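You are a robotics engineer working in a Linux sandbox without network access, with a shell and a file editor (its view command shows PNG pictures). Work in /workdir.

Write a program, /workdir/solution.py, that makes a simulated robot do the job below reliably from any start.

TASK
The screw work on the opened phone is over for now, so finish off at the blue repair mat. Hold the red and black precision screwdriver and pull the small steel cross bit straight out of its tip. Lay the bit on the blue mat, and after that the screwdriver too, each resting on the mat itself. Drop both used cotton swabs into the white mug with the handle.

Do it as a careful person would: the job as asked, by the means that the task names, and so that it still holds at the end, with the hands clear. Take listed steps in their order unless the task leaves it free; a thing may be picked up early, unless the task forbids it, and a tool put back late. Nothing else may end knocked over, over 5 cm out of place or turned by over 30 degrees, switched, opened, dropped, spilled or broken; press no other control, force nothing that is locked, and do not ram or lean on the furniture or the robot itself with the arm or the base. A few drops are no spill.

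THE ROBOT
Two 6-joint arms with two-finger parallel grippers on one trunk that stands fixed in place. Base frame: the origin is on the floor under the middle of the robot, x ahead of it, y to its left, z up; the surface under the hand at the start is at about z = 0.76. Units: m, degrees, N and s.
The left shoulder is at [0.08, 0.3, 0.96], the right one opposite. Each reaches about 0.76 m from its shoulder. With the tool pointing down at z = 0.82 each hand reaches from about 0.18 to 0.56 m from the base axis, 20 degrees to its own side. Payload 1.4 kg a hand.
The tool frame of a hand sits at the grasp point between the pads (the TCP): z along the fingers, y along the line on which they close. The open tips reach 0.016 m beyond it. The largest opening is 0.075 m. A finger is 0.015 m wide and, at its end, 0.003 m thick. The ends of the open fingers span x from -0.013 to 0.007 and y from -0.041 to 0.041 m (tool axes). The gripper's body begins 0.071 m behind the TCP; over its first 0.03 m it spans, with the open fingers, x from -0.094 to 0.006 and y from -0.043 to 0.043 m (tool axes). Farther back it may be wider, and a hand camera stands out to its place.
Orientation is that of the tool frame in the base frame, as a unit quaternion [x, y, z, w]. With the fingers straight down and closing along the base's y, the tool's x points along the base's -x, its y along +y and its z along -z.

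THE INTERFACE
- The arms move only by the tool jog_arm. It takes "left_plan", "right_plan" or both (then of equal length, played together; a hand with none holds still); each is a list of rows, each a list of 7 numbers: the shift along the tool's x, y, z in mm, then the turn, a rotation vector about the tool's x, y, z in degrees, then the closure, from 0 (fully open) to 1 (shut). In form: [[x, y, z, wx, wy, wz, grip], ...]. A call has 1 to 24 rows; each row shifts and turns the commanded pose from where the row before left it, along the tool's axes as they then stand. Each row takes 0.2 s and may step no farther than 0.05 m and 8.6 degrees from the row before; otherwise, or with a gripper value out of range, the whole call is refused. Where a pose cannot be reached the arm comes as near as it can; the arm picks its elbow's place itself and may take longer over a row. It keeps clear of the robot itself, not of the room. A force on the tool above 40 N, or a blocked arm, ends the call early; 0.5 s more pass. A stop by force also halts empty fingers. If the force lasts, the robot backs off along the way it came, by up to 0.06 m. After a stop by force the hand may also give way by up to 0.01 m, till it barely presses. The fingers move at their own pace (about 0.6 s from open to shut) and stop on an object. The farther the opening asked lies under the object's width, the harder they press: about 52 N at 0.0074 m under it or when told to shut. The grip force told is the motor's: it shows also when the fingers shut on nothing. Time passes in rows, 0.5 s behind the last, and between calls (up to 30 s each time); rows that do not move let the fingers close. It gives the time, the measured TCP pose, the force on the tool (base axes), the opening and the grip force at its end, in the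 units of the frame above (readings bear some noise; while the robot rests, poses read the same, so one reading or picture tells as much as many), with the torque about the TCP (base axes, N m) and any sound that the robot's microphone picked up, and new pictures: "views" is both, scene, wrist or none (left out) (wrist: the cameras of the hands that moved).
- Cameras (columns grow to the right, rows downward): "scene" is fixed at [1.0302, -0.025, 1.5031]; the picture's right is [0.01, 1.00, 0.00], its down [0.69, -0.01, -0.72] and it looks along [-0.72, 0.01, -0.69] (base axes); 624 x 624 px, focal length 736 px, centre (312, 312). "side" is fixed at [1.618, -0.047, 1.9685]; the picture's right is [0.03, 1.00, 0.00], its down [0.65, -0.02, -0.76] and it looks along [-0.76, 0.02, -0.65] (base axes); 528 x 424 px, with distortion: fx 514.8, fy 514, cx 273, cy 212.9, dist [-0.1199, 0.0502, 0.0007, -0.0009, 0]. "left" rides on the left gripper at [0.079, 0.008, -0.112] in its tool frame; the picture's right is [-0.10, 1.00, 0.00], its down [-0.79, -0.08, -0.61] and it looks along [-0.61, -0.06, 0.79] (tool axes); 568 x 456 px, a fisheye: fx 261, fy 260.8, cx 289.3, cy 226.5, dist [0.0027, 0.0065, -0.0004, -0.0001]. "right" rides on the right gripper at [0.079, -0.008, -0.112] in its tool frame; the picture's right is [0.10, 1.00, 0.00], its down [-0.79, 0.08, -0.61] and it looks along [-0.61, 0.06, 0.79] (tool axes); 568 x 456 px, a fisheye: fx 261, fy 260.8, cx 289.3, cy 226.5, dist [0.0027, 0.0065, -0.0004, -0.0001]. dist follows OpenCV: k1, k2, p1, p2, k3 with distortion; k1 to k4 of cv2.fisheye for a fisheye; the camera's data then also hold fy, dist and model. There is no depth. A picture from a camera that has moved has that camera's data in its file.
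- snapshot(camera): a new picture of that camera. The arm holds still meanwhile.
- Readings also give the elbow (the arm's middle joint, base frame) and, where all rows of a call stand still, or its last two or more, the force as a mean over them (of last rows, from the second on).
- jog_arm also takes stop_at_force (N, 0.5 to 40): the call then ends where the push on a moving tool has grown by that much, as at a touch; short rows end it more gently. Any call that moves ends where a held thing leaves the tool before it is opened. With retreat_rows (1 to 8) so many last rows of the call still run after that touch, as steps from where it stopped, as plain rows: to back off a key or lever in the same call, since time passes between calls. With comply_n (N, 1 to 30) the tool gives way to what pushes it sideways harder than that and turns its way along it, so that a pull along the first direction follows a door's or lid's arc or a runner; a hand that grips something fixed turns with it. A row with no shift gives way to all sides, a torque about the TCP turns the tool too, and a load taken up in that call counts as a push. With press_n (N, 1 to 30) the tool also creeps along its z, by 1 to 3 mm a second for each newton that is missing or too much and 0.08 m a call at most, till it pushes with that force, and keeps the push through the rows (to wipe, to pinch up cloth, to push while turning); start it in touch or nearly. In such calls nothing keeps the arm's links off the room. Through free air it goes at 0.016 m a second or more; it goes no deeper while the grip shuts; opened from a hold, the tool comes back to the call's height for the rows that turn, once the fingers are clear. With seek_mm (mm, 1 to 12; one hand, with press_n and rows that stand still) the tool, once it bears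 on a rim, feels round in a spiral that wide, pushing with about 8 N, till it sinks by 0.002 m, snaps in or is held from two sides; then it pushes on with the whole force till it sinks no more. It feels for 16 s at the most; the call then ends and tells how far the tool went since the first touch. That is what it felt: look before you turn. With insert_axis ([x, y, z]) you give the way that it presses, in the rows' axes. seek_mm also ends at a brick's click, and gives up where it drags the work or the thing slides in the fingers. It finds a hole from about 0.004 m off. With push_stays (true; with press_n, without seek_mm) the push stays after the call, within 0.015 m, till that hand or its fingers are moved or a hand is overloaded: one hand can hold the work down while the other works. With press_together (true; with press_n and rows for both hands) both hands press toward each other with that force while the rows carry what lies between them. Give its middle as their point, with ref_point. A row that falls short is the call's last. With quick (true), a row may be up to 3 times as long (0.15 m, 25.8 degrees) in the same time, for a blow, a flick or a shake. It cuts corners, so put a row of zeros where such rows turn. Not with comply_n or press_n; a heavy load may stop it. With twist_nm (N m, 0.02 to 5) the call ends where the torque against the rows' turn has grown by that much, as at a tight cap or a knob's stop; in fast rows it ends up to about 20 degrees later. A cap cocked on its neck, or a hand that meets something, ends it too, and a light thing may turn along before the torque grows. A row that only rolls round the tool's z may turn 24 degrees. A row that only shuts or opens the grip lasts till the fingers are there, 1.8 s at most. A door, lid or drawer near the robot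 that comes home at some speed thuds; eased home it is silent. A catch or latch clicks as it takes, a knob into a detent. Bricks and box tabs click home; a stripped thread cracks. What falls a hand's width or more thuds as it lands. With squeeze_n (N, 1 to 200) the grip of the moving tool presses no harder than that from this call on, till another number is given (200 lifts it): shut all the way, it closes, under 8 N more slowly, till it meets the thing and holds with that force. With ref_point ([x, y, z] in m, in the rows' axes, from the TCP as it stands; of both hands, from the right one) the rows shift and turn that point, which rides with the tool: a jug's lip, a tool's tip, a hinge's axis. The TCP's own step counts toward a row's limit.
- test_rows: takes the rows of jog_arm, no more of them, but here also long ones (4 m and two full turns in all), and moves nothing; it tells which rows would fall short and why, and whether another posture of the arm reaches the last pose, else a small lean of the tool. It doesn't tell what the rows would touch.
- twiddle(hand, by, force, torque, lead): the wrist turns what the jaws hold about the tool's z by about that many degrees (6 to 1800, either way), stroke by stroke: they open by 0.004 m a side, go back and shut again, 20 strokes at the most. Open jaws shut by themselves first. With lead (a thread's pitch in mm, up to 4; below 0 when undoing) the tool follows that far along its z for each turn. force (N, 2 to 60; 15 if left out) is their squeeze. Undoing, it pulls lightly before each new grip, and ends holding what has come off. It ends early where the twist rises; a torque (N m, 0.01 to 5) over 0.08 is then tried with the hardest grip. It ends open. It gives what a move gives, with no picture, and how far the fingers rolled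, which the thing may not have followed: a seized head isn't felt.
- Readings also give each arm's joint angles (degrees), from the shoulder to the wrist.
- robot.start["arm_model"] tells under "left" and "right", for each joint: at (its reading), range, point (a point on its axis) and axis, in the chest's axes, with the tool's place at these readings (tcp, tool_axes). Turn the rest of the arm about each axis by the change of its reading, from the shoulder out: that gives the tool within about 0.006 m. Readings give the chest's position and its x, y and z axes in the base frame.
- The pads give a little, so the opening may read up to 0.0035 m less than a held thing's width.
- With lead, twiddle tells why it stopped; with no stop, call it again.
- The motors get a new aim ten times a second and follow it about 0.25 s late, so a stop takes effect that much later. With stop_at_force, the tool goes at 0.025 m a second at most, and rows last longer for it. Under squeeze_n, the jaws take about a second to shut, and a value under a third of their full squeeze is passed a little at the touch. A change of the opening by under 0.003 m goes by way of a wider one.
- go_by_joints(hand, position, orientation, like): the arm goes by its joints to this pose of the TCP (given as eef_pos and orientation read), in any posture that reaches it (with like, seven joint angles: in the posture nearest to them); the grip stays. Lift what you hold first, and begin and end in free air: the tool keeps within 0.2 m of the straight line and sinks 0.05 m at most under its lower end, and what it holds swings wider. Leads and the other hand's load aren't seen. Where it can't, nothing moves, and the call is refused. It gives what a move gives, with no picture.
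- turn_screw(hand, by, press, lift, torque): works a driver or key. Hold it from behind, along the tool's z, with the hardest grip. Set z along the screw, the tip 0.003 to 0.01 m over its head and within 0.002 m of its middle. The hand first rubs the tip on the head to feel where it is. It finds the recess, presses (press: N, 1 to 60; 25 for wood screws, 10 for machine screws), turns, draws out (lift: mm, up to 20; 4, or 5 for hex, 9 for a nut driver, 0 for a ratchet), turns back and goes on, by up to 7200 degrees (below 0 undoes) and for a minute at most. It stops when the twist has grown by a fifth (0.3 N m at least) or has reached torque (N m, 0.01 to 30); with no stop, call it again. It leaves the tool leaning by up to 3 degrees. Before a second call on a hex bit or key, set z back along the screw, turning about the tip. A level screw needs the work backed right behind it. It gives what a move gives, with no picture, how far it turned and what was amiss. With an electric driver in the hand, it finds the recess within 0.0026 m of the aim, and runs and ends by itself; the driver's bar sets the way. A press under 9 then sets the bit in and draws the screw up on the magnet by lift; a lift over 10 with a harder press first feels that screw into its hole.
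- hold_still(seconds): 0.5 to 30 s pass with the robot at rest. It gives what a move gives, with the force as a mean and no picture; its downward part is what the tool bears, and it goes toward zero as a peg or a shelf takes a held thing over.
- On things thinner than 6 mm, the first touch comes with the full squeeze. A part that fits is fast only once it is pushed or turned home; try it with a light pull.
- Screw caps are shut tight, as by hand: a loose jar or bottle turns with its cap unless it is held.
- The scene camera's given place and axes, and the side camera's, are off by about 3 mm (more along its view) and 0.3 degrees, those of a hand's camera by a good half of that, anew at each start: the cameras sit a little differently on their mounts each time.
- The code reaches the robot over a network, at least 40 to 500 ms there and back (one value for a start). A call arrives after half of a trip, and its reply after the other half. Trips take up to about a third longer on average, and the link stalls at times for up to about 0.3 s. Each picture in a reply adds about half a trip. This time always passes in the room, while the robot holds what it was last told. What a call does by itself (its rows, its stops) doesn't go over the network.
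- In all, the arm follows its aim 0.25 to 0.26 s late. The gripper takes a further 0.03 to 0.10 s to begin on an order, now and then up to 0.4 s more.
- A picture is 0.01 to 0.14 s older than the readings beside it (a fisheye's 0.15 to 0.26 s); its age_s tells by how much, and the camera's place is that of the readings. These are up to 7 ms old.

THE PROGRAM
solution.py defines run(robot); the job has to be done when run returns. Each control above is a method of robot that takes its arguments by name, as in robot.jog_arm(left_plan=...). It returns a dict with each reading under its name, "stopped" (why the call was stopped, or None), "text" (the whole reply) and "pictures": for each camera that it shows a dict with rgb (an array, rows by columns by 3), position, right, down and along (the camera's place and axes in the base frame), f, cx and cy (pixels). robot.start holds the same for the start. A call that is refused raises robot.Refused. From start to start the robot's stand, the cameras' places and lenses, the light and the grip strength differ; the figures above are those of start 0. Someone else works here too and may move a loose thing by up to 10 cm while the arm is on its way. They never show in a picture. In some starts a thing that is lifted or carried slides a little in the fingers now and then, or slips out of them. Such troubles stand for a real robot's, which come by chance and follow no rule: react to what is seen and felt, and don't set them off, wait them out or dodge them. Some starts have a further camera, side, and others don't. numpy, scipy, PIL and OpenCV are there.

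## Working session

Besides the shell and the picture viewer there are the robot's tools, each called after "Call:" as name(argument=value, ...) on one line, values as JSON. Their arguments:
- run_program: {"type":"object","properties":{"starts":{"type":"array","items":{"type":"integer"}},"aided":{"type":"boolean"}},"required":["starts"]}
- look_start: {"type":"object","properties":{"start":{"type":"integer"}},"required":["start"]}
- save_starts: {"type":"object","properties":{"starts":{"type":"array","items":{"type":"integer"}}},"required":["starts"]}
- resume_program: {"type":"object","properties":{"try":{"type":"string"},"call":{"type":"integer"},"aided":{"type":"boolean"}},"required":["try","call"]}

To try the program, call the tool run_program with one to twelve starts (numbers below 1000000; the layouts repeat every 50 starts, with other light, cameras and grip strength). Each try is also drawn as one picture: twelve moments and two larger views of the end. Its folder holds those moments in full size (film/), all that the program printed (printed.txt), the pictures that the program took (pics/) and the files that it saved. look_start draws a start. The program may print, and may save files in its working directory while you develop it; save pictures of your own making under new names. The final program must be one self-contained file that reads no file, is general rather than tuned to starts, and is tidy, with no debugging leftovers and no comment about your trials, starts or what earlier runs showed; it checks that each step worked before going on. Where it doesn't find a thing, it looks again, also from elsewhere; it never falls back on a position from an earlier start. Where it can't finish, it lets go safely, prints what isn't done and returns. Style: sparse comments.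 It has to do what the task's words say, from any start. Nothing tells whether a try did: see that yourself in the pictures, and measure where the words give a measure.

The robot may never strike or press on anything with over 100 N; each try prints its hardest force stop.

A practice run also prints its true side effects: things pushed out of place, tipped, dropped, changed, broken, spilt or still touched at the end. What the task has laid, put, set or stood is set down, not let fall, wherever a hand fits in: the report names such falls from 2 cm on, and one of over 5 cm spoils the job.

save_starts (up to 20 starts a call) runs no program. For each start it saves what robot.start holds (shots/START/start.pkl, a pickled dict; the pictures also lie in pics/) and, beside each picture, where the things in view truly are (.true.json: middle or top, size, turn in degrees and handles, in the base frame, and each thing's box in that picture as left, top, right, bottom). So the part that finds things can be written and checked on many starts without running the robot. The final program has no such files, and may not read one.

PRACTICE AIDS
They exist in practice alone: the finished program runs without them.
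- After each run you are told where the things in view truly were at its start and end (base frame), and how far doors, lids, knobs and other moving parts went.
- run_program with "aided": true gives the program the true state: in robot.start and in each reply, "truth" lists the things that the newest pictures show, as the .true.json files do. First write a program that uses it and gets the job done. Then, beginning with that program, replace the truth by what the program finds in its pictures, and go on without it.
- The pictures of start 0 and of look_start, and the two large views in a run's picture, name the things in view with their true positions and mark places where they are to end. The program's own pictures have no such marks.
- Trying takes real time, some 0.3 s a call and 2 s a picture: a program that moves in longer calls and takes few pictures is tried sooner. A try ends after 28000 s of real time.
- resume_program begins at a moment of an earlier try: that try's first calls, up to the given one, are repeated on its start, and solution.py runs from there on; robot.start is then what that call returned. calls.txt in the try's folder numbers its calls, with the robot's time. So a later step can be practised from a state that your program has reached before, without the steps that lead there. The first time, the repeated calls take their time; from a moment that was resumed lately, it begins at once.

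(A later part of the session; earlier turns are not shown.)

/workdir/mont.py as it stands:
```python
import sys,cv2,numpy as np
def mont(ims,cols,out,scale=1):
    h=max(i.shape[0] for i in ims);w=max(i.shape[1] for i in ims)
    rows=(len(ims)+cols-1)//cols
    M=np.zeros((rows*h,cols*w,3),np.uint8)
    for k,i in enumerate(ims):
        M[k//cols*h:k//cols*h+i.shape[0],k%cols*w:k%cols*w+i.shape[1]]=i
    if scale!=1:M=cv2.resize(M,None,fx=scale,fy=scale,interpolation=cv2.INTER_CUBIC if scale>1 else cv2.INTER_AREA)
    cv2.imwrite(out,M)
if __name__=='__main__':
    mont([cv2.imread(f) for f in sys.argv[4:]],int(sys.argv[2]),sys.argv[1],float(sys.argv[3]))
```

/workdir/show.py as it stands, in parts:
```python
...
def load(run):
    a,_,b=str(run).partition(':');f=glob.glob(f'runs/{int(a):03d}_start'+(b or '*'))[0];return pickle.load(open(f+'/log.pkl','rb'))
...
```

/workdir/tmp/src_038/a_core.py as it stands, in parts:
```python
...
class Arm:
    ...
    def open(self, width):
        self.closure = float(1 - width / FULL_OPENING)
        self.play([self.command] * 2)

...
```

View /workdir/tmp/a.png

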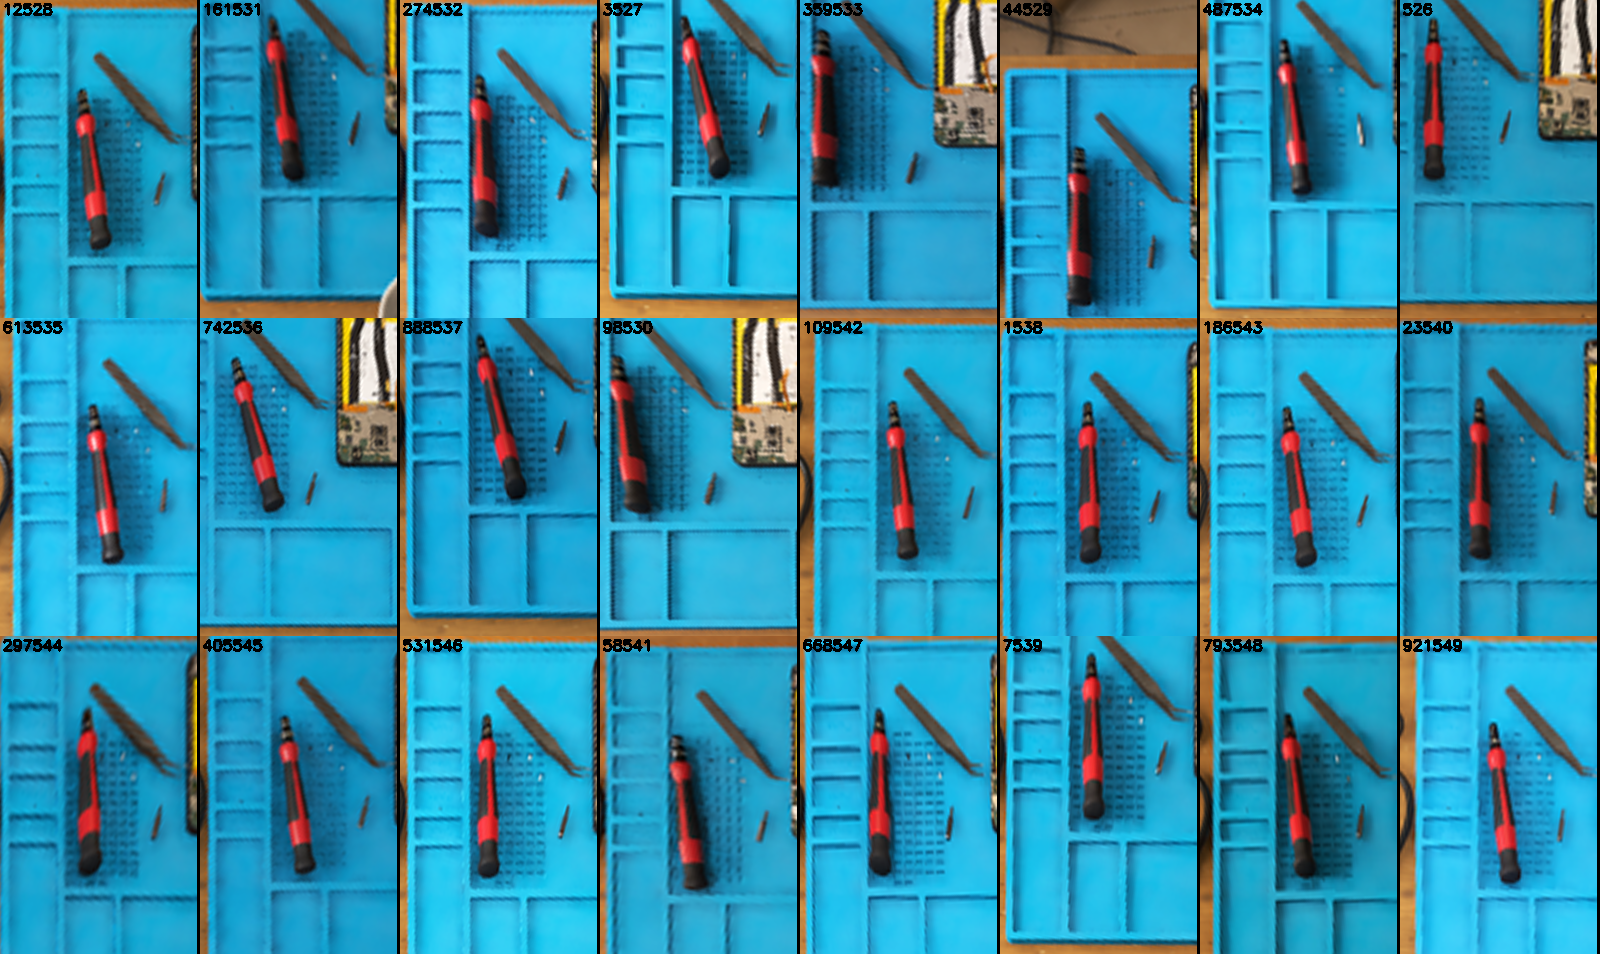

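```bash
cd /workdir && cat > dropcheck.py <<'E'
import sys,glob,cv2,json,numpy as np
from mont import mont
ims=[]
for s in sys.argv[2:]:
    d=sorted(glob.glob('runs/*_start'+s))[-1]
    fs=[f for f in sorted(glob.glob(d+'/pics/*_left.png')) if json.load(open(f[:-3]+'json'))['along'][2]>0.0]
    print(s,[f[-12:-9] for f in fs])
    row=[cv2.imread(f)[90:270,210:370] for f in fs]
    c=json.load(open(d+'/pics/000_scene.json'))
    im=np.hstack(row); im[:,-4:]=0; im=im.copy()
    cv2.putText(im,s,(2,14),0,.5,(0,255,0),2);ims.append(im)
mont(ims,4,sys.argv[1],1.25)
E
python3 dropcheck.py tmp/a.png 526 3527 161531 274532 742536 888537 7539 297544 668547 793548; grep -n "def " src/c_job.py
```

```text
526 ['114', '141']
3527 ['110', '137']
161531 ['109', '136']
274532 ['108', '135']
742536 ['109', '136']
888537 ['112', '139']
7539 ['105', '132']
297544 ['109', '136']
668547 ['130', '156']
793548 ['112', '139']
23:def fingertips(tcp, axes, openings):
30:def vantage(rod, tcp, axes):
37:def levelling_pitch(held):
43:    def __init__(self, robot):
58:    def picture(self, camera):
61:    def look(self, arm):
64:    def look_from_afar(self):
73:    def hover(self, arm, ahead, aside, height, pitch=15):
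82:    def lookouts(self, arm, places):
87:    def search_for_mug(self, views):
90:    def survey(self):
116:    def gap_to_mug(self, tcp, axes):
123:    def lowered(self, point, axes, in_hand, openings, widen=2 * MM):
129:    def choose(self, arm, options):
145:    def take(self, arm, rod, plan, track, force, thickness):
178:    def plan_handle_grip(self, arm, screwdriver):
188:    def plan_swab_grip(self, arm, swab):
212:    def track_screwdriver(self, views, screwdriver):
218:    def track_thin(self, views, rod):
227:    def settled(self, rod, view):
239:    def lay(self, arm, span, radius, least, leans=(0,), avoid=()):
276:    def take_screwdriver(self):
293:    def pulling_axes(self, axis):
299:    def pulling_pose(self, screwdriver):
304:    def offer_screwdriver(self):
324:    def see_held_screwdriver(self):
335:    def pull_bit(self):
361:    def draw_bit_out(self, axis):
376:    def find_bit(self):
390:    def lay_bit(self):
402:    def lay_screwdriver(self):
418:    def swabs_in(self, view, shortest=44 * MM):
437:    def find_swab(self):
452:    def take_swab(self, swab):
479:    def see_mug(self, arm):
490:    def over_mug(self, arm, height, pitches):
499:    def drop_swab(self, arm):
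519:    def drop_swabs(self):
543:    def back_off(self):
555:    def let_go(self):
562:    def attempt(self, step, tries):
577:    def withdraw(self):
583:def run(robot):
```

View /workdir/tmp/a.png

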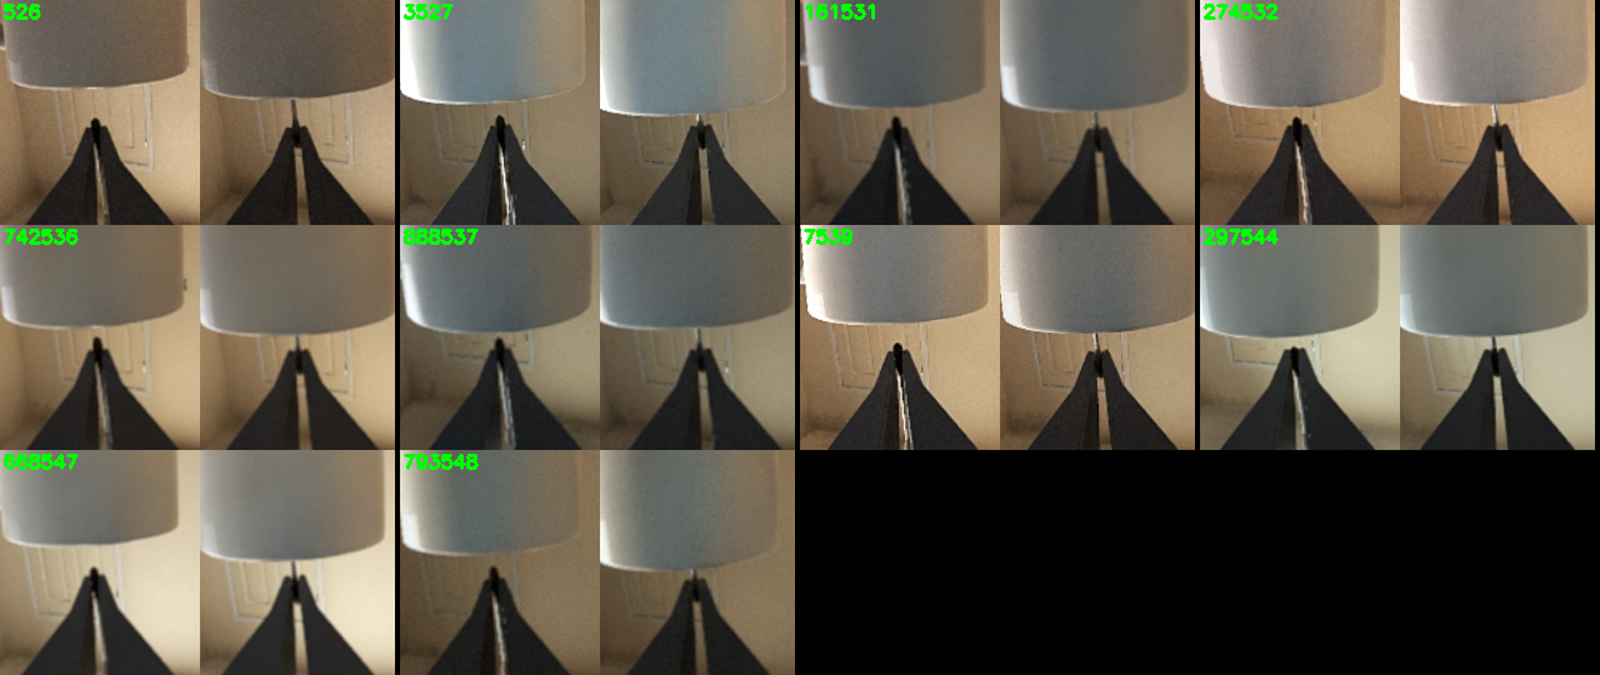

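```bash
cd /workdir && sed -n 80,90p src/c_job.py && sed -n 418,620p src/c_job.py && grep -n "def " src/b_see.py
```

```text
                return

    def lookouts(self, arm, places):
        for place in places:
            self.hover(arm, *place)
            yield self.look(arm)

    def search_for_mug(self, views):
        return find_mug(views, self.mat, self.mat.middle + [0.22, 0, 0], 0.22)

    def survey(self):
    def swabs_in(self, view, shortest=44 * MM):
        """The swabs in a picture, each with its axis toward the freer end."""
        swabs = []
        middle = at_height(self.mat.middle + [0.07, 0, 0], FLOOR_Z + THIN_RADIUS)
        for trace in find_rods(view, middle, 0.3):
            rod = trace.rod
            astray = min((route.distance(rod.centre) for route in self.swab_routes), default=np.inf)
            if rod.length > 44 * MM:
                possible = astray < 0.13 or self.mat.inside(rod.centre, [MAT_OUTLINE])
            else:
                is_bit = self.bit and self.bit.distance(rod.centre) < 15 * MM
                possible = astray < 0.05 and not is_bit
            if possible and shortest < rod.length < 0.1 and looks_like_swab(trace, astray < 0.05):
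                beyond = rod.at(np.outer([-1, 1], rod.length / 2 + np.arange(4, 15) * MM))
                rear, front = abs(blueness(view.colours(beyond))).mean(1)
                rod = rod._replace(axis=-rod.axis) if rear > front else rod
                swabs.append(self.settled(rod, view))
        return swabs

    def find_swab(self):
        """The swab that lies most in the open, if any is left."""
        self.right.park()
        places = [(0.02, 0.11, 0.13), (0.12, 0.06, 0.17, 30), (0.03, 0, 0.1), (0.2, 0.15, 0.17, 45),
                  (0.1, -0.06, 0.17, 30)]
        views, swabs, in_doubt = [], [], self.swabs_to_go or self.swab_slipped
        for view in self.lookouts(self.left, places if in_doubt else places[:2]):
            views.append(view)
            swabs = self.swabs_in(view) or self.swabs_in(self.look_from_afar()[0])
            if swabs:
                break
        if not swabs and in_doubt:
            swabs = [piece for view in views for piece in self.swabs_in(view, 26 * MM)]
        return max(swabs, key=lambda swab: swab.length, default=None)

    def take_swab(self, swab):
        try:
            arm = self.left
            self.plan_swab_grip(arm, swab)
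        except Trouble:
            arm = self.right
            self.left.park()
        goal = swab.centre if self.mug is None else at_height(self.mug, FLOOR_Z)
        way = goal - swab.centre
        self.swab_routes.append(Rod(swab.centre + way / 2, unit(way), norm(way)))
        self.room.vacate(swab)
        swab = self.take(arm, swab, self.plan_swab_grip, self.track_thin,
                         force=20, thickness=(0.35 * MM, 5.5 * MM))
        (tcp, axes), hidden = arm.pose(), max(0, SWAB_LENGTH - swab.length)
        held = self.held[arm]
        self.held[arm] = Rod(held.at(-hidden / 2), held.axis, SWAB_LENGTH)
        if hidden > 8 * MM and self.gap_to_mug(tcp + 0.08 * swab.axis, axes) > 30 * MM:
            # Draw a covered end out at a slope, so that what lies on it slides off and stays.
            pivot = swab.at(swab.length / 2 - SWAB_LENGTH)
            tilt = rot(np.cross(swab.axis, UP) * 32 * DEG)
            tcp = pivot + tilt @ (tcp - pivot) + 4 * MM * swab.axis
            arm.move(tcp, tilt @ axes, step=4 * MM, touching=True, roughly=True)
            tcp = tcp + (hidden + 5 * MM) * swab.axis
            arm.move(tcp, step=8 * MM, touching=True, roughly=True)
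        arm.move(tcp + 30 * MM * UP, step=0.01, roughly=True)
        return arm

    def see_mug(self, arm):
        """Look for the mug anew, and tell how far it is from where it was last seen."""
        views, last = [self.look(arm), *self.look_from_afar()], self.mug
        found = None if last is None else find_mug(views, self.mat, last, 0.13)
        if found is None:
            found = self.search_for_mug(views)
        if found is None:
            raise Unseen("the mug")
        self.mug = found
        return np.inf if last is None else norm(found - last)

    def over_mug(self, arm, height, pitches):
        """A pose with the held swab over the mug and the fingertips this far above its rim."""
        options = []
        for rank, pitch in enumerate(pitches):
            axes = tool_axes(bearing(self.mug - arm.shoulder), pitch)
            offset = at_height(axes @ self.held[arm].centre, TIP_Z * axes[2, 2])
            options.append((100 * rank, self.mug + height * UP - offset, axes))
        return self.choose(arm, options)

    def drop_swab(self, arm):
        if self.mug is None:
            self.hover(arm, 0.08, 0.05, 0.19, 45)
            self.see_mug(arm)
        slopes = np.array([78, 70, 60, 50]) * DEG
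        steep = np.minimum(levelling_pitch(self.held[arm]) + slopes, 90 * DEG)
        offset, heading = (arm.pose()[0] - self.mug) * [1, 1, 0], bearing(self.mug - arm.shoulder)
        if norm(offset) < 0.14:
            offset = 0.14 * unit(offset - MUG_RADIUS * level(heading))
        arm.move(self.mug + offset + OVER_RIM * UP, tool_axes(heading, 45 * DEG), roughly=True)
        self.see_mug(arm)
        for _ in range(4):
            arm.move(*self.over_mug(arm, OVER_RIM, steep))
            arm.move(*self.over_mug(arm, 26 * MM, steep), step=0.012)
            if self.see_mug(arm) < 12 * MM:
                arm.open(16 * MM)
                return
            arm.rise(self.mug[2] + OVER_RIM)
        raise Trouble("the mug is not seen twice in the same place")

    def drop_swabs(self):
        for _ in range(SWAB_COUNT + 2):
            arm = next((arm for arm in self.arms if arm.holding), None)
            if arm is None:
                swab = self.find_swab()
                if swab is None and self.swabs_to_go:
                    raise Unseen("a swab")
                if swab is None:
                    return
                self.swabs_to_go = max(self.swabs_to_go, 1)
                arm = self.take_swab(swab)
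            try:
                self.drop_swab(arm)
            except Trouble:
                self.swab_slipped = True
                raise
            finally:
                if self.mug is not None and norm((arm.pose()[0] - self.mug)[:2]) < MUG_RADIUS:
                    self.swabs_to_go -= not arm.holding
                    arm.rise(self.mug[2] + OVER_RIM)
        raise Trouble("a swab is still outside the mug")

    # Running the steps

    def back_off(self):
        """Take empty hands up and out of each other's way."""
        for arm in self.arms:
            if not arm.holding:
                with suppress(Trouble):
                    arm.open(max(arm.opening, 20 * MM))
                    tcp, axes = arm.pose()
                    if tcp[2] < CRUISE_Z - 10 * MM:
                        arm.move(tcp + 20 * MM * (UP - axes[:, 2]), step=0.01, roughly=True)
                    if arm is self.left and self.bit is None:
                        self.hover(arm, -0.02, 0.135, 0.09)

    def let_go(self):
        """Set down whatever a hand still holds."""
        for arm in self.arms:
            if arm.holding:
                half = max(self.held[arm].length / 2, -CAP_END * (arm.opening > 8 * MM))
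                self.lay(arm, (-half, half), max(arm.opening / 2, THIN_RADIUS), 5 * MM)

    def attempt(self, step, tries):
        searches = 0
        for _ in range(tries):
            try:
                step()
                return True
            except (Trouble, ValueError) as trouble:
                print(f"{step.__name__}: {trouble}")
                searches += isinstance(trouble, Unseen)
            if self.mat:
                self.back_off()
            if searches == 3:
                break
        return False

    def withdraw(self):
        for arm in self.arms:
            with suppress(Trouble):
                arm.park()


def run(robot):
    job = Job(robot)
    steps = "pull the bit", "lay the bit", "lay the screwdriver", "drop both swabs"
    done = dict.fromkeys(steps, False)
    if job.attempt(job.survey, 1):
        done["pull the bit"] = job.attempt(job.pull_bit, 8)
        if done["pull the bit"]:
            done["lay the bit"] = job.attempt(job.lay_bit, 4)
        done["lay the screwdriver"] = job.attempt(job.lay_screwdriver, 6)
        job.attempt(job.let_go, 3)
        if not any(arm.holding for arm in job.arms):
            done["drop both swabs"] = job.attempt(job.drop_swabs, 10)
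            job.attempt(job.let_go, 3)
    job.withdraw()
    undone = [step for step, worked in done.items() if not worked]
    print("Not done: " + ", ".join(undone) if undone else "The job is done.")
10:    def at(self, distance):
13:    def distance(self, points):
17:    def into(self, tcp, axes):
20:    def out_of(self, tcp, axes):
32:def ramp(value, low, high):
36:def redness(rgb):
41:def paleness(rgb):
52:def screwdriver_likeness(view, centres, axes):
57:    def patch(alongs, acrosses, height):
61:    def red(*where):
64:    def dark(*where):
67:    def clear(alongs, distance):
78:def screwdriver_edges(view, rod):
94:def fit_screwdriver(views, guess, frame, shift_sd, turn_sd):
96:    def posed(x):
100:    def matches(view, x, reach):
111:    def misfit(x, found, spread):
124:def find_screwdriver(views, middle, reach, least=0.2):
146:def find_held_screwdriver(views, held, tcp, axes):
162:def chuck_is_empty(views, screwdriver):
176:def mug_likeness(view, feet):
193:    def white(rgb, weight=1.0):
204:def find_mug(views, mat, middle, reach):
218:def thinness(rgb, gap):
220:    def flank(tone):
230:def trace_rod(view, rod):
259:def find_rods(view, middle, reach):
280:def looks_like_swab(trace, expected):
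286:def clearance(free):
293:    def __init__(self, mat, views):
309:    def occupy(self, rod, radius=3 * MM):
313:    def vacate(self, rod):
317:    def at(self, points):
322:    def spots(self, least):
```

```bash
cd /workdir && sed -n 28,50p src/b_see.py && sed -n 214,285p src/b_see.py && sed -n 145,238p src/c_job.py && cat replay.py | head -60
```

```text
    tint: float
    plain_ground: float


def ramp(value, low, high):
    return np.clip((value - low) / (high - low), 0, 1)


def redness(rgb):
    r, g, b = np.moveaxis(rgb, -1, 0)
    return (r - g - np.maximum(g - b, 0)) / (r + g + 20)


def paleness(rgb):
    return (rgb.min(-1) + 10) / (rgb.max(-1) + 10)


# The screwdriver's radius along its axis, in mm from the middle of its body toward the bit.
PROFILE = np.array([(-55, 7.5), (-45, 8.3), (-35, 8), (-10, 6.8), (12, 5.7), (26, 7.8), (30.5, 7),
                    (31, 4.8), (42, 4.8), (43, 4), (51, 3.9), (54, 3.1)]).T * MM
CAP_END, COLLAR, CHUCK_END, BIT_END = -76 * MM, 22 * MM, 54 * MM, 72 * MM
HANDLE_RADIUS = 8.5 * MM

        middle = feet[((scores ** 1.5).sum(0) - 2 * doubt).argmax()]
    return middle + MUG_HEIGHT * UP


def thinness(rgb, gap):
    """How much paler each cell is than the ground, mat or wood, a gap of columns to both sides."""
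    def flank(tone):
        return np.maximum(np.roll(tone, gap, 1), np.roll(tone, -gap, 1))

    pale, hue, bright = paleness(rgb), blueness(rgb), rgb[..., 0] + rgb[..., 2] + 20
    lengthwise = np.ones((15, 1), np.uint8)
    crossing = flank((cv2.dilate(hue, lengthwise) > 0.3) & (cv2.erode(hue, lengthwise) < -0.2))
    on_one_ground = (pale - flank(pale)) * (flank(pale) < 0.58) * (flank(hue) * flank(-hue) < 0)
    return np.where(crossing, 0.92 - flank(bright) / bright, on_one_ground)


def trace_rod(view, rod):
    """Follow a thin, pale thing to both of its ends."""
    along, across = np.arange(-80, 80.1) * MM, np.arange(-9, 9.1, 0.5) * MM
    for _ in range(3):
        side = np.cross(UP, rod.axis)
        rgb = view.colours(rod.at(along)[:, None] + across[:, None] * side)
        ridge = ndimage.gaussian_filter(thinness(rgb, 9)[:, 9:-9], 1.2)
        labels, _ = ndimage.label(ndimage.binary_closing(ridge[:, 4:-4].max(1) > 0.1, iterations=2))
        near = labels[72:89][labels[72:89] > 0]
        if not len(near):
            return None
        rows = np.flatnonzero(labels == np.bincount(near).argmax())
        if len(rows) < 12:
            return None
        weight = np.maximum(ridge[rows] - 0.5 * ridge[rows].max(1, keepdims=True), 1e-6)
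        offset = weight @ across[9:-9] / weight.sum(1)
        slope, shift = theilslopes(offset, along[rows] - along[rows].mean(), method="joint")[:2]
        centre = rod.at(along[rows].mean()) + shift * side
        rod = Rod(centre, unit(rod.axis + slope * side), len(rows) * MM)
    section = np.median(rgb[rows].min(-1), 0)
    section -= max(section[:6].mean(), section[-6:].mean())
    flanks, core = rgb[rows][:, [6, -7]], rgb[rows, len(across) // 2]
    plain = (abs(blueness(flanks).mean(1)) > 0.25) & (flanks[..., 1].min(1) > 30)
    return Trace(rod, width=(section > section.max() / 2).sum() * 0.5 * MM,
                 whiteness=section.max() / (np.median(flanks.max(-1)) + 20),
                 tint=np.median(blueness(core) * np.sign(blueness(flanks[:, 0]))),
                 plain_ground=plain.mean())


def find_rods(view, middle, reach):
    """All thin, pale things that lie within reach of this point."""
    plan = Plan(middle, (reach, reach), MM)
    rgb = view.colours(plan.points)
    steps = np.arange(-reach, reach, MM)
    seeds = []
    for angle in np.arange(0, 180, 7.5) * DEG:
        along, across = level(angle), level(angle + np.pi / 2)
        points = middle + steps[:, None, None] * along + steps[:, None] * across
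        ridge = ramp(thinness(sample(rgb, plan.cells(points)), 4), 0.03, 0.3)
        score = ndimage.uniform_filter(ridge, (19, 1))
        score *= ndimage.minimum_filter(ridge, (15, 1)) > 0.1
        for cell in np.argwhere((score > 0.35) & (score == ndimage.maximum_filter(score, (25, 7)))):
            seeds.append((score[tuple(cell)], Rod(points[tuple(cell)], level(angle))))
    found = []
    for _, seed in sorted(seeds, key=lambda seed: -seed[0]):
        if all(rod.distance(seed.centre) > 4 * MM for rod, *_ in found):
            found += filter(None, [trace_rod(view, seed)])
    return found


def looks_like_swab(trace, expected):
    whiteness, plain_ground = (0.3, 0.65) if expected else (0.36, 0.85)
    return (trace.width < 5.3 * MM and -0.1 < trace.tint < 0.24
            and trace.whiteness > whiteness and trace.plain_ground > plain_ground)


    def take(self, arm, rod, plan, track, force, thickness):
        """Close in on a lying rod, following it in the hand's camera, and grip it."""
        views = []
        for height in (56 * MM, 24 * MM):
            for _ in range(3):
                tcp, axes, opening = plan(arm, rod)
                arm.closure = 1 - opening / FULL_OPENING
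                arm.travel(vantage(rod, tcp, axes) + height * UP, axes)
                views.append(self.look(arm))
                before, rod = rod, track(views, rod)
                if rod is None:
                    self.tried_grips.append(tcp)
                    raise Trouble("it is no longer where it was seen")
                if norm(rod.centre - before.centre) < 15 * MM and rod.axis @ before.axis > 0.97:
                    break
                del views[:-1]
        tcp, axes, opening = plan(arm, rod)
        now, now_axes = arm.pose()
        if norm(rotvec(axes @ now_axes.T)) > 8 * DEG or norm((tcp - now)[:2]) > 8 * MM:
            arm.travel(tcp + height * UP, axes)
        arm.closure = 1 - opening / FULL_OPENING
        arm.move(tcp + 9 * MM * UP, axes, step=7 * MM)
        arm.settle(tcp + 9 * MM * UP, (3, 1.3, 2.5))
        arm.move(tcp, axes, step=4 * MM, touching=True)
        self.tried_grips.append(tcp)
        arm.shut(force)
        if not thickness[0] < arm.opening < thickness[1]:
            arm.open(opening)
            raise Trouble("the fingers did not get it alone")
        held = rod.into(*arm.pose())
        self.held[arm] = Rod(held.centre * [1, 0, 1], unit(held.axis * [1, 0, 1]), rod.length)
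        return rod

    def plan_handle_grip(self, arm, screwdriver):
        options, opening = [], 32 * MM
        pitches, rolls, skews = (-10, 0, 15, 30), (-8, 0, 8), (-12, -6, 0, 6, 12)
        for way, pitch, roll, skew in product((1, -1), pitches, rolls, skews):
            axes = tool_axes(bearing(-way * screwdriver.axis) + skew * DEG, pitch * DEG, roll * DEG)
            tcp = self.lowered(screwdriver.at(-15 * MM), axes, [0, 0, 7.5 * MM], [opening])
            cost = 40 * (way < 0) + abs(pitch) + 2 * abs(roll) + abs(skew)
            options.append((cost, tcp + 0.5 * MM * UP, axes, opening))
        return self.choose(arm, options)

    def plan_swab_grip(self, arm, swab):
        """Upright fingers on a cotton head are best: they can pinch the thin stick out."""
        end = min(swab.length / 2, SWAB_LENGTH - swab.length / 2)
        heads = [end - HEAD_INSET] + [HEAD_INSET - end] * int(swab.length > SWAB_LENGTH - 8 * MM)
        stick = [s for s in np.arange(-16, 17, 8) * MM if abs(s) < max(end - 15 * MM, MM)]
        pitches, skews = (0, 5, 12, 20, 30, 40), range(-30, 31, 15)
        options = []
        for way, pitch, skew, shift in product((1, -1), pitches, skews, heads + stick):
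            axes = tool_axes(bearing(way * swab.axis) + skew * DEG, pitch * DEG)
            opening = (14 + abs(skew) / 4) * MM
            on_pad = np.clip(pitch / 3 - 2 * way * np.sign(shift), -2, 3) * MM
            grip = at_height(swab.at(shift), DESK_Z - 5 * MM), axes, [on_pad, 0, TIP_Z]
            tcp = self.lowered(*grip, np.linspace(0, opening, 4))
            astride_ridge = self.lowered(*grip, [opening], -MM)[2] < tcp[2] - MM
            top = swab.at(shift)[2] + (THIN_RADIUS if shift in heads else STICK_RADIUS)
            bite = top - (tcp + axes @ [TIP_FRONT, 0, TIP_Z])[2]
            room = self.room.at(fingertips(tcp, axes, [opening + 5 * MM]))[0].min()
            tcp = tcp - PRESS * UP * (not astride_ridge)
            cost = (pitch + abs(skew) + 50 * (shift in stick) + 70 * astride_ridge
                    + 30 * max(0, 3 - bite / MM) ** 2 + 8 * max(0, 5 - room / MM)
                    + sum(30 * (norm(tcp - tried) < 8 * MM) for tried in self.tried_grips))
            options.append((cost, tcp, axes, opening))
        return self.choose(arm, options)

    def track_screwdriver(self, views, screwdriver):
        found = find_screwdriver(views[-1:], screwdriver.centre, 0.14)
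        if found is None or len(views) == 1 or norm(found.centre - screwdriver.centre) > 6 * MM:
            return found
        return fit_screwdriver(views, found, np.eye(3), np.full(3, 4 * MM), np.full(3, 4 * DEG))[0]

    def track_thin(self, views, rod):
        trace = trace_rod(views[-1], rod)
        if trace is None or trace.whiteness < 0.15:
            return None
        partly_hidden = trace.rod.length < rod.length - 6 * MM
        shift = (rod.centre - trace.rod.centre) @ trace.rod.axis * partly_hidden
        length = max(trace.rod.length, min(rod.length, SWAB_LENGTH))
        return self.settled(Rod(trace.rod.at(shift), trace.rod.axis, length), views[-1])

    def settled(self, rod, view):
        """A thin rod moved along the line of sight to the height at which it rests."""
        along = np.linspace(-0.45, 0.45, 30) * rod.length
        on_stick = (rod.length > 60 * MM) & (abs(along) < 22 * MM)
        ground = self.mat.height(rod.at(along)) + np.where(on_stick, STICK_RADIUS, THIN_RADIUS)
        slopes = np.linspace(-0.12, 0.12, 25)
        heights = (ground - np.outer(slopes, along)).max(1) + 1e-4 * abs(slopes)
        ends = rod.at(along[[0, -1]]) - view.place
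        levels = heights.min() + slopes[heights.argmin()] * along[[0, -1]]
        ends = view.place + ends * ((levels - view.place[2]) / ends[:, 2])[:, None]
        return Rod(ends.mean(0), unit(ends[1] - ends[0]), rod.length)

import sys;sys.path[:0]=['.']
from show import load
import numpy as np, types
np.set_printoptions(precision=1,suppress=True,linewidth=200)
def module(src='src'):
    S=types.ModuleType('S');sys.modules['S']=S
    exec(''.join(open(f'{src}/{f}').read() for f in('a_core.py','b_see.py','c_job.py')),vars(S));return S
class End(BaseException):pass
class Fake:
    class Refused(Exception):pass
    def __init__(s,run,stop):
        s.log,_=load(run);s.start=s.log[0][2];s.i=0;s.stop=stop
    def __getattr__(s,n):
        def f(**k):
            s.i+=1
            if s.i>s.stop: s.last=(n,k);raise End
            assert s.log[s.i][0]==n,(s.i,n)
            return s.log[s.i][2]
        return f
def upto(S,run,stop):
    r=Fake(run,stop);J=[]
    old=S.Job.__init__
    def init(s,*a): old(s,*a);J.append(s)
    S.Job.__init__=init
    try:S.run(r)
    except End:pass
    S.Job.__init__=old
    return J[0],r
```

```bash
cd /workdir && cat > /tmp/x.py <<'E'
import sys,glob,cv2
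sys.path.insert(0,'.')
from mont import mont
d='runs/039_start531546/pics/'
ims=[]
for n,(x,y) in [('120_left',(235,90)),('139_left',(235,90)),('164_left',(280,110)),('166_left',(280,130)),('155_scene',(420,380)),('197_left',(235,90))]:
    im=cv2.imread(d+n+'.png')[y-90:y+90,x-90:x+90]; im=cv2.resize(im,None,fx=2.4,fy=2.4,interpolation=cv2.INTER_CUBIC)
    cv2.putText(im,n,(2,16),0,.6,(0,255,0),2);ims.append(im)
mont(ims,3,'tmp/a.png')
E
python3 /tmp/x.py
```

```text
(no output)
```

View /workdir/tmp/a.png

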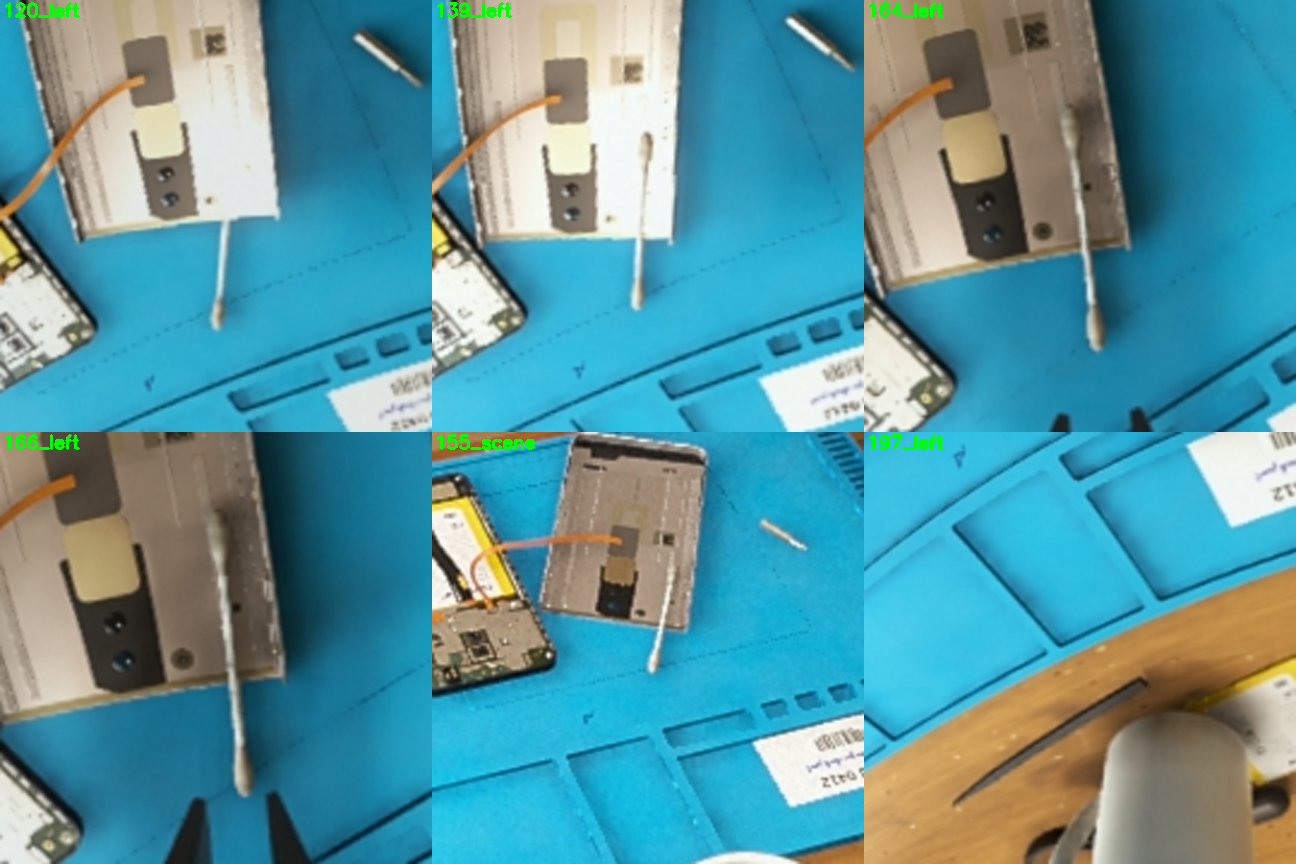

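```bash
cd /workdir && md5sum solution.py && md5sum runs/03[89]_*/solution.py | cut -d' ' -f1 | sort | uniq -c && grep -nE "^(import|from) |print\(|truth|pickle|imwrite|imread|np\.(load|save)|[^._a-z]open\(" solution.py; grep -niE "#.*(trial|start [0-9]|earlier run|debug)" solution.py
```

```text
940524af3aabd7caabbe99422fbbb84b  solution.py
     24 940524af3aabd7caabbe99422fbbb84b
6:from contextlib import suppress
7:from itertools import chain, product
8:from typing import NamedTuple
10:import cv2
11:import numpy as np
12:from scipy import ndimage
13:from scipy.optimize import least_squares
14:from scipy.spatial.transform import Rotation
15:from scipy.stats import theilslopes
555:    def open(self, width):
1482:                print(f"{step.__name__}: {trouble}")
1511:    print("Not done: " + ", ".join(undone) if undone else "The job is done.")
```

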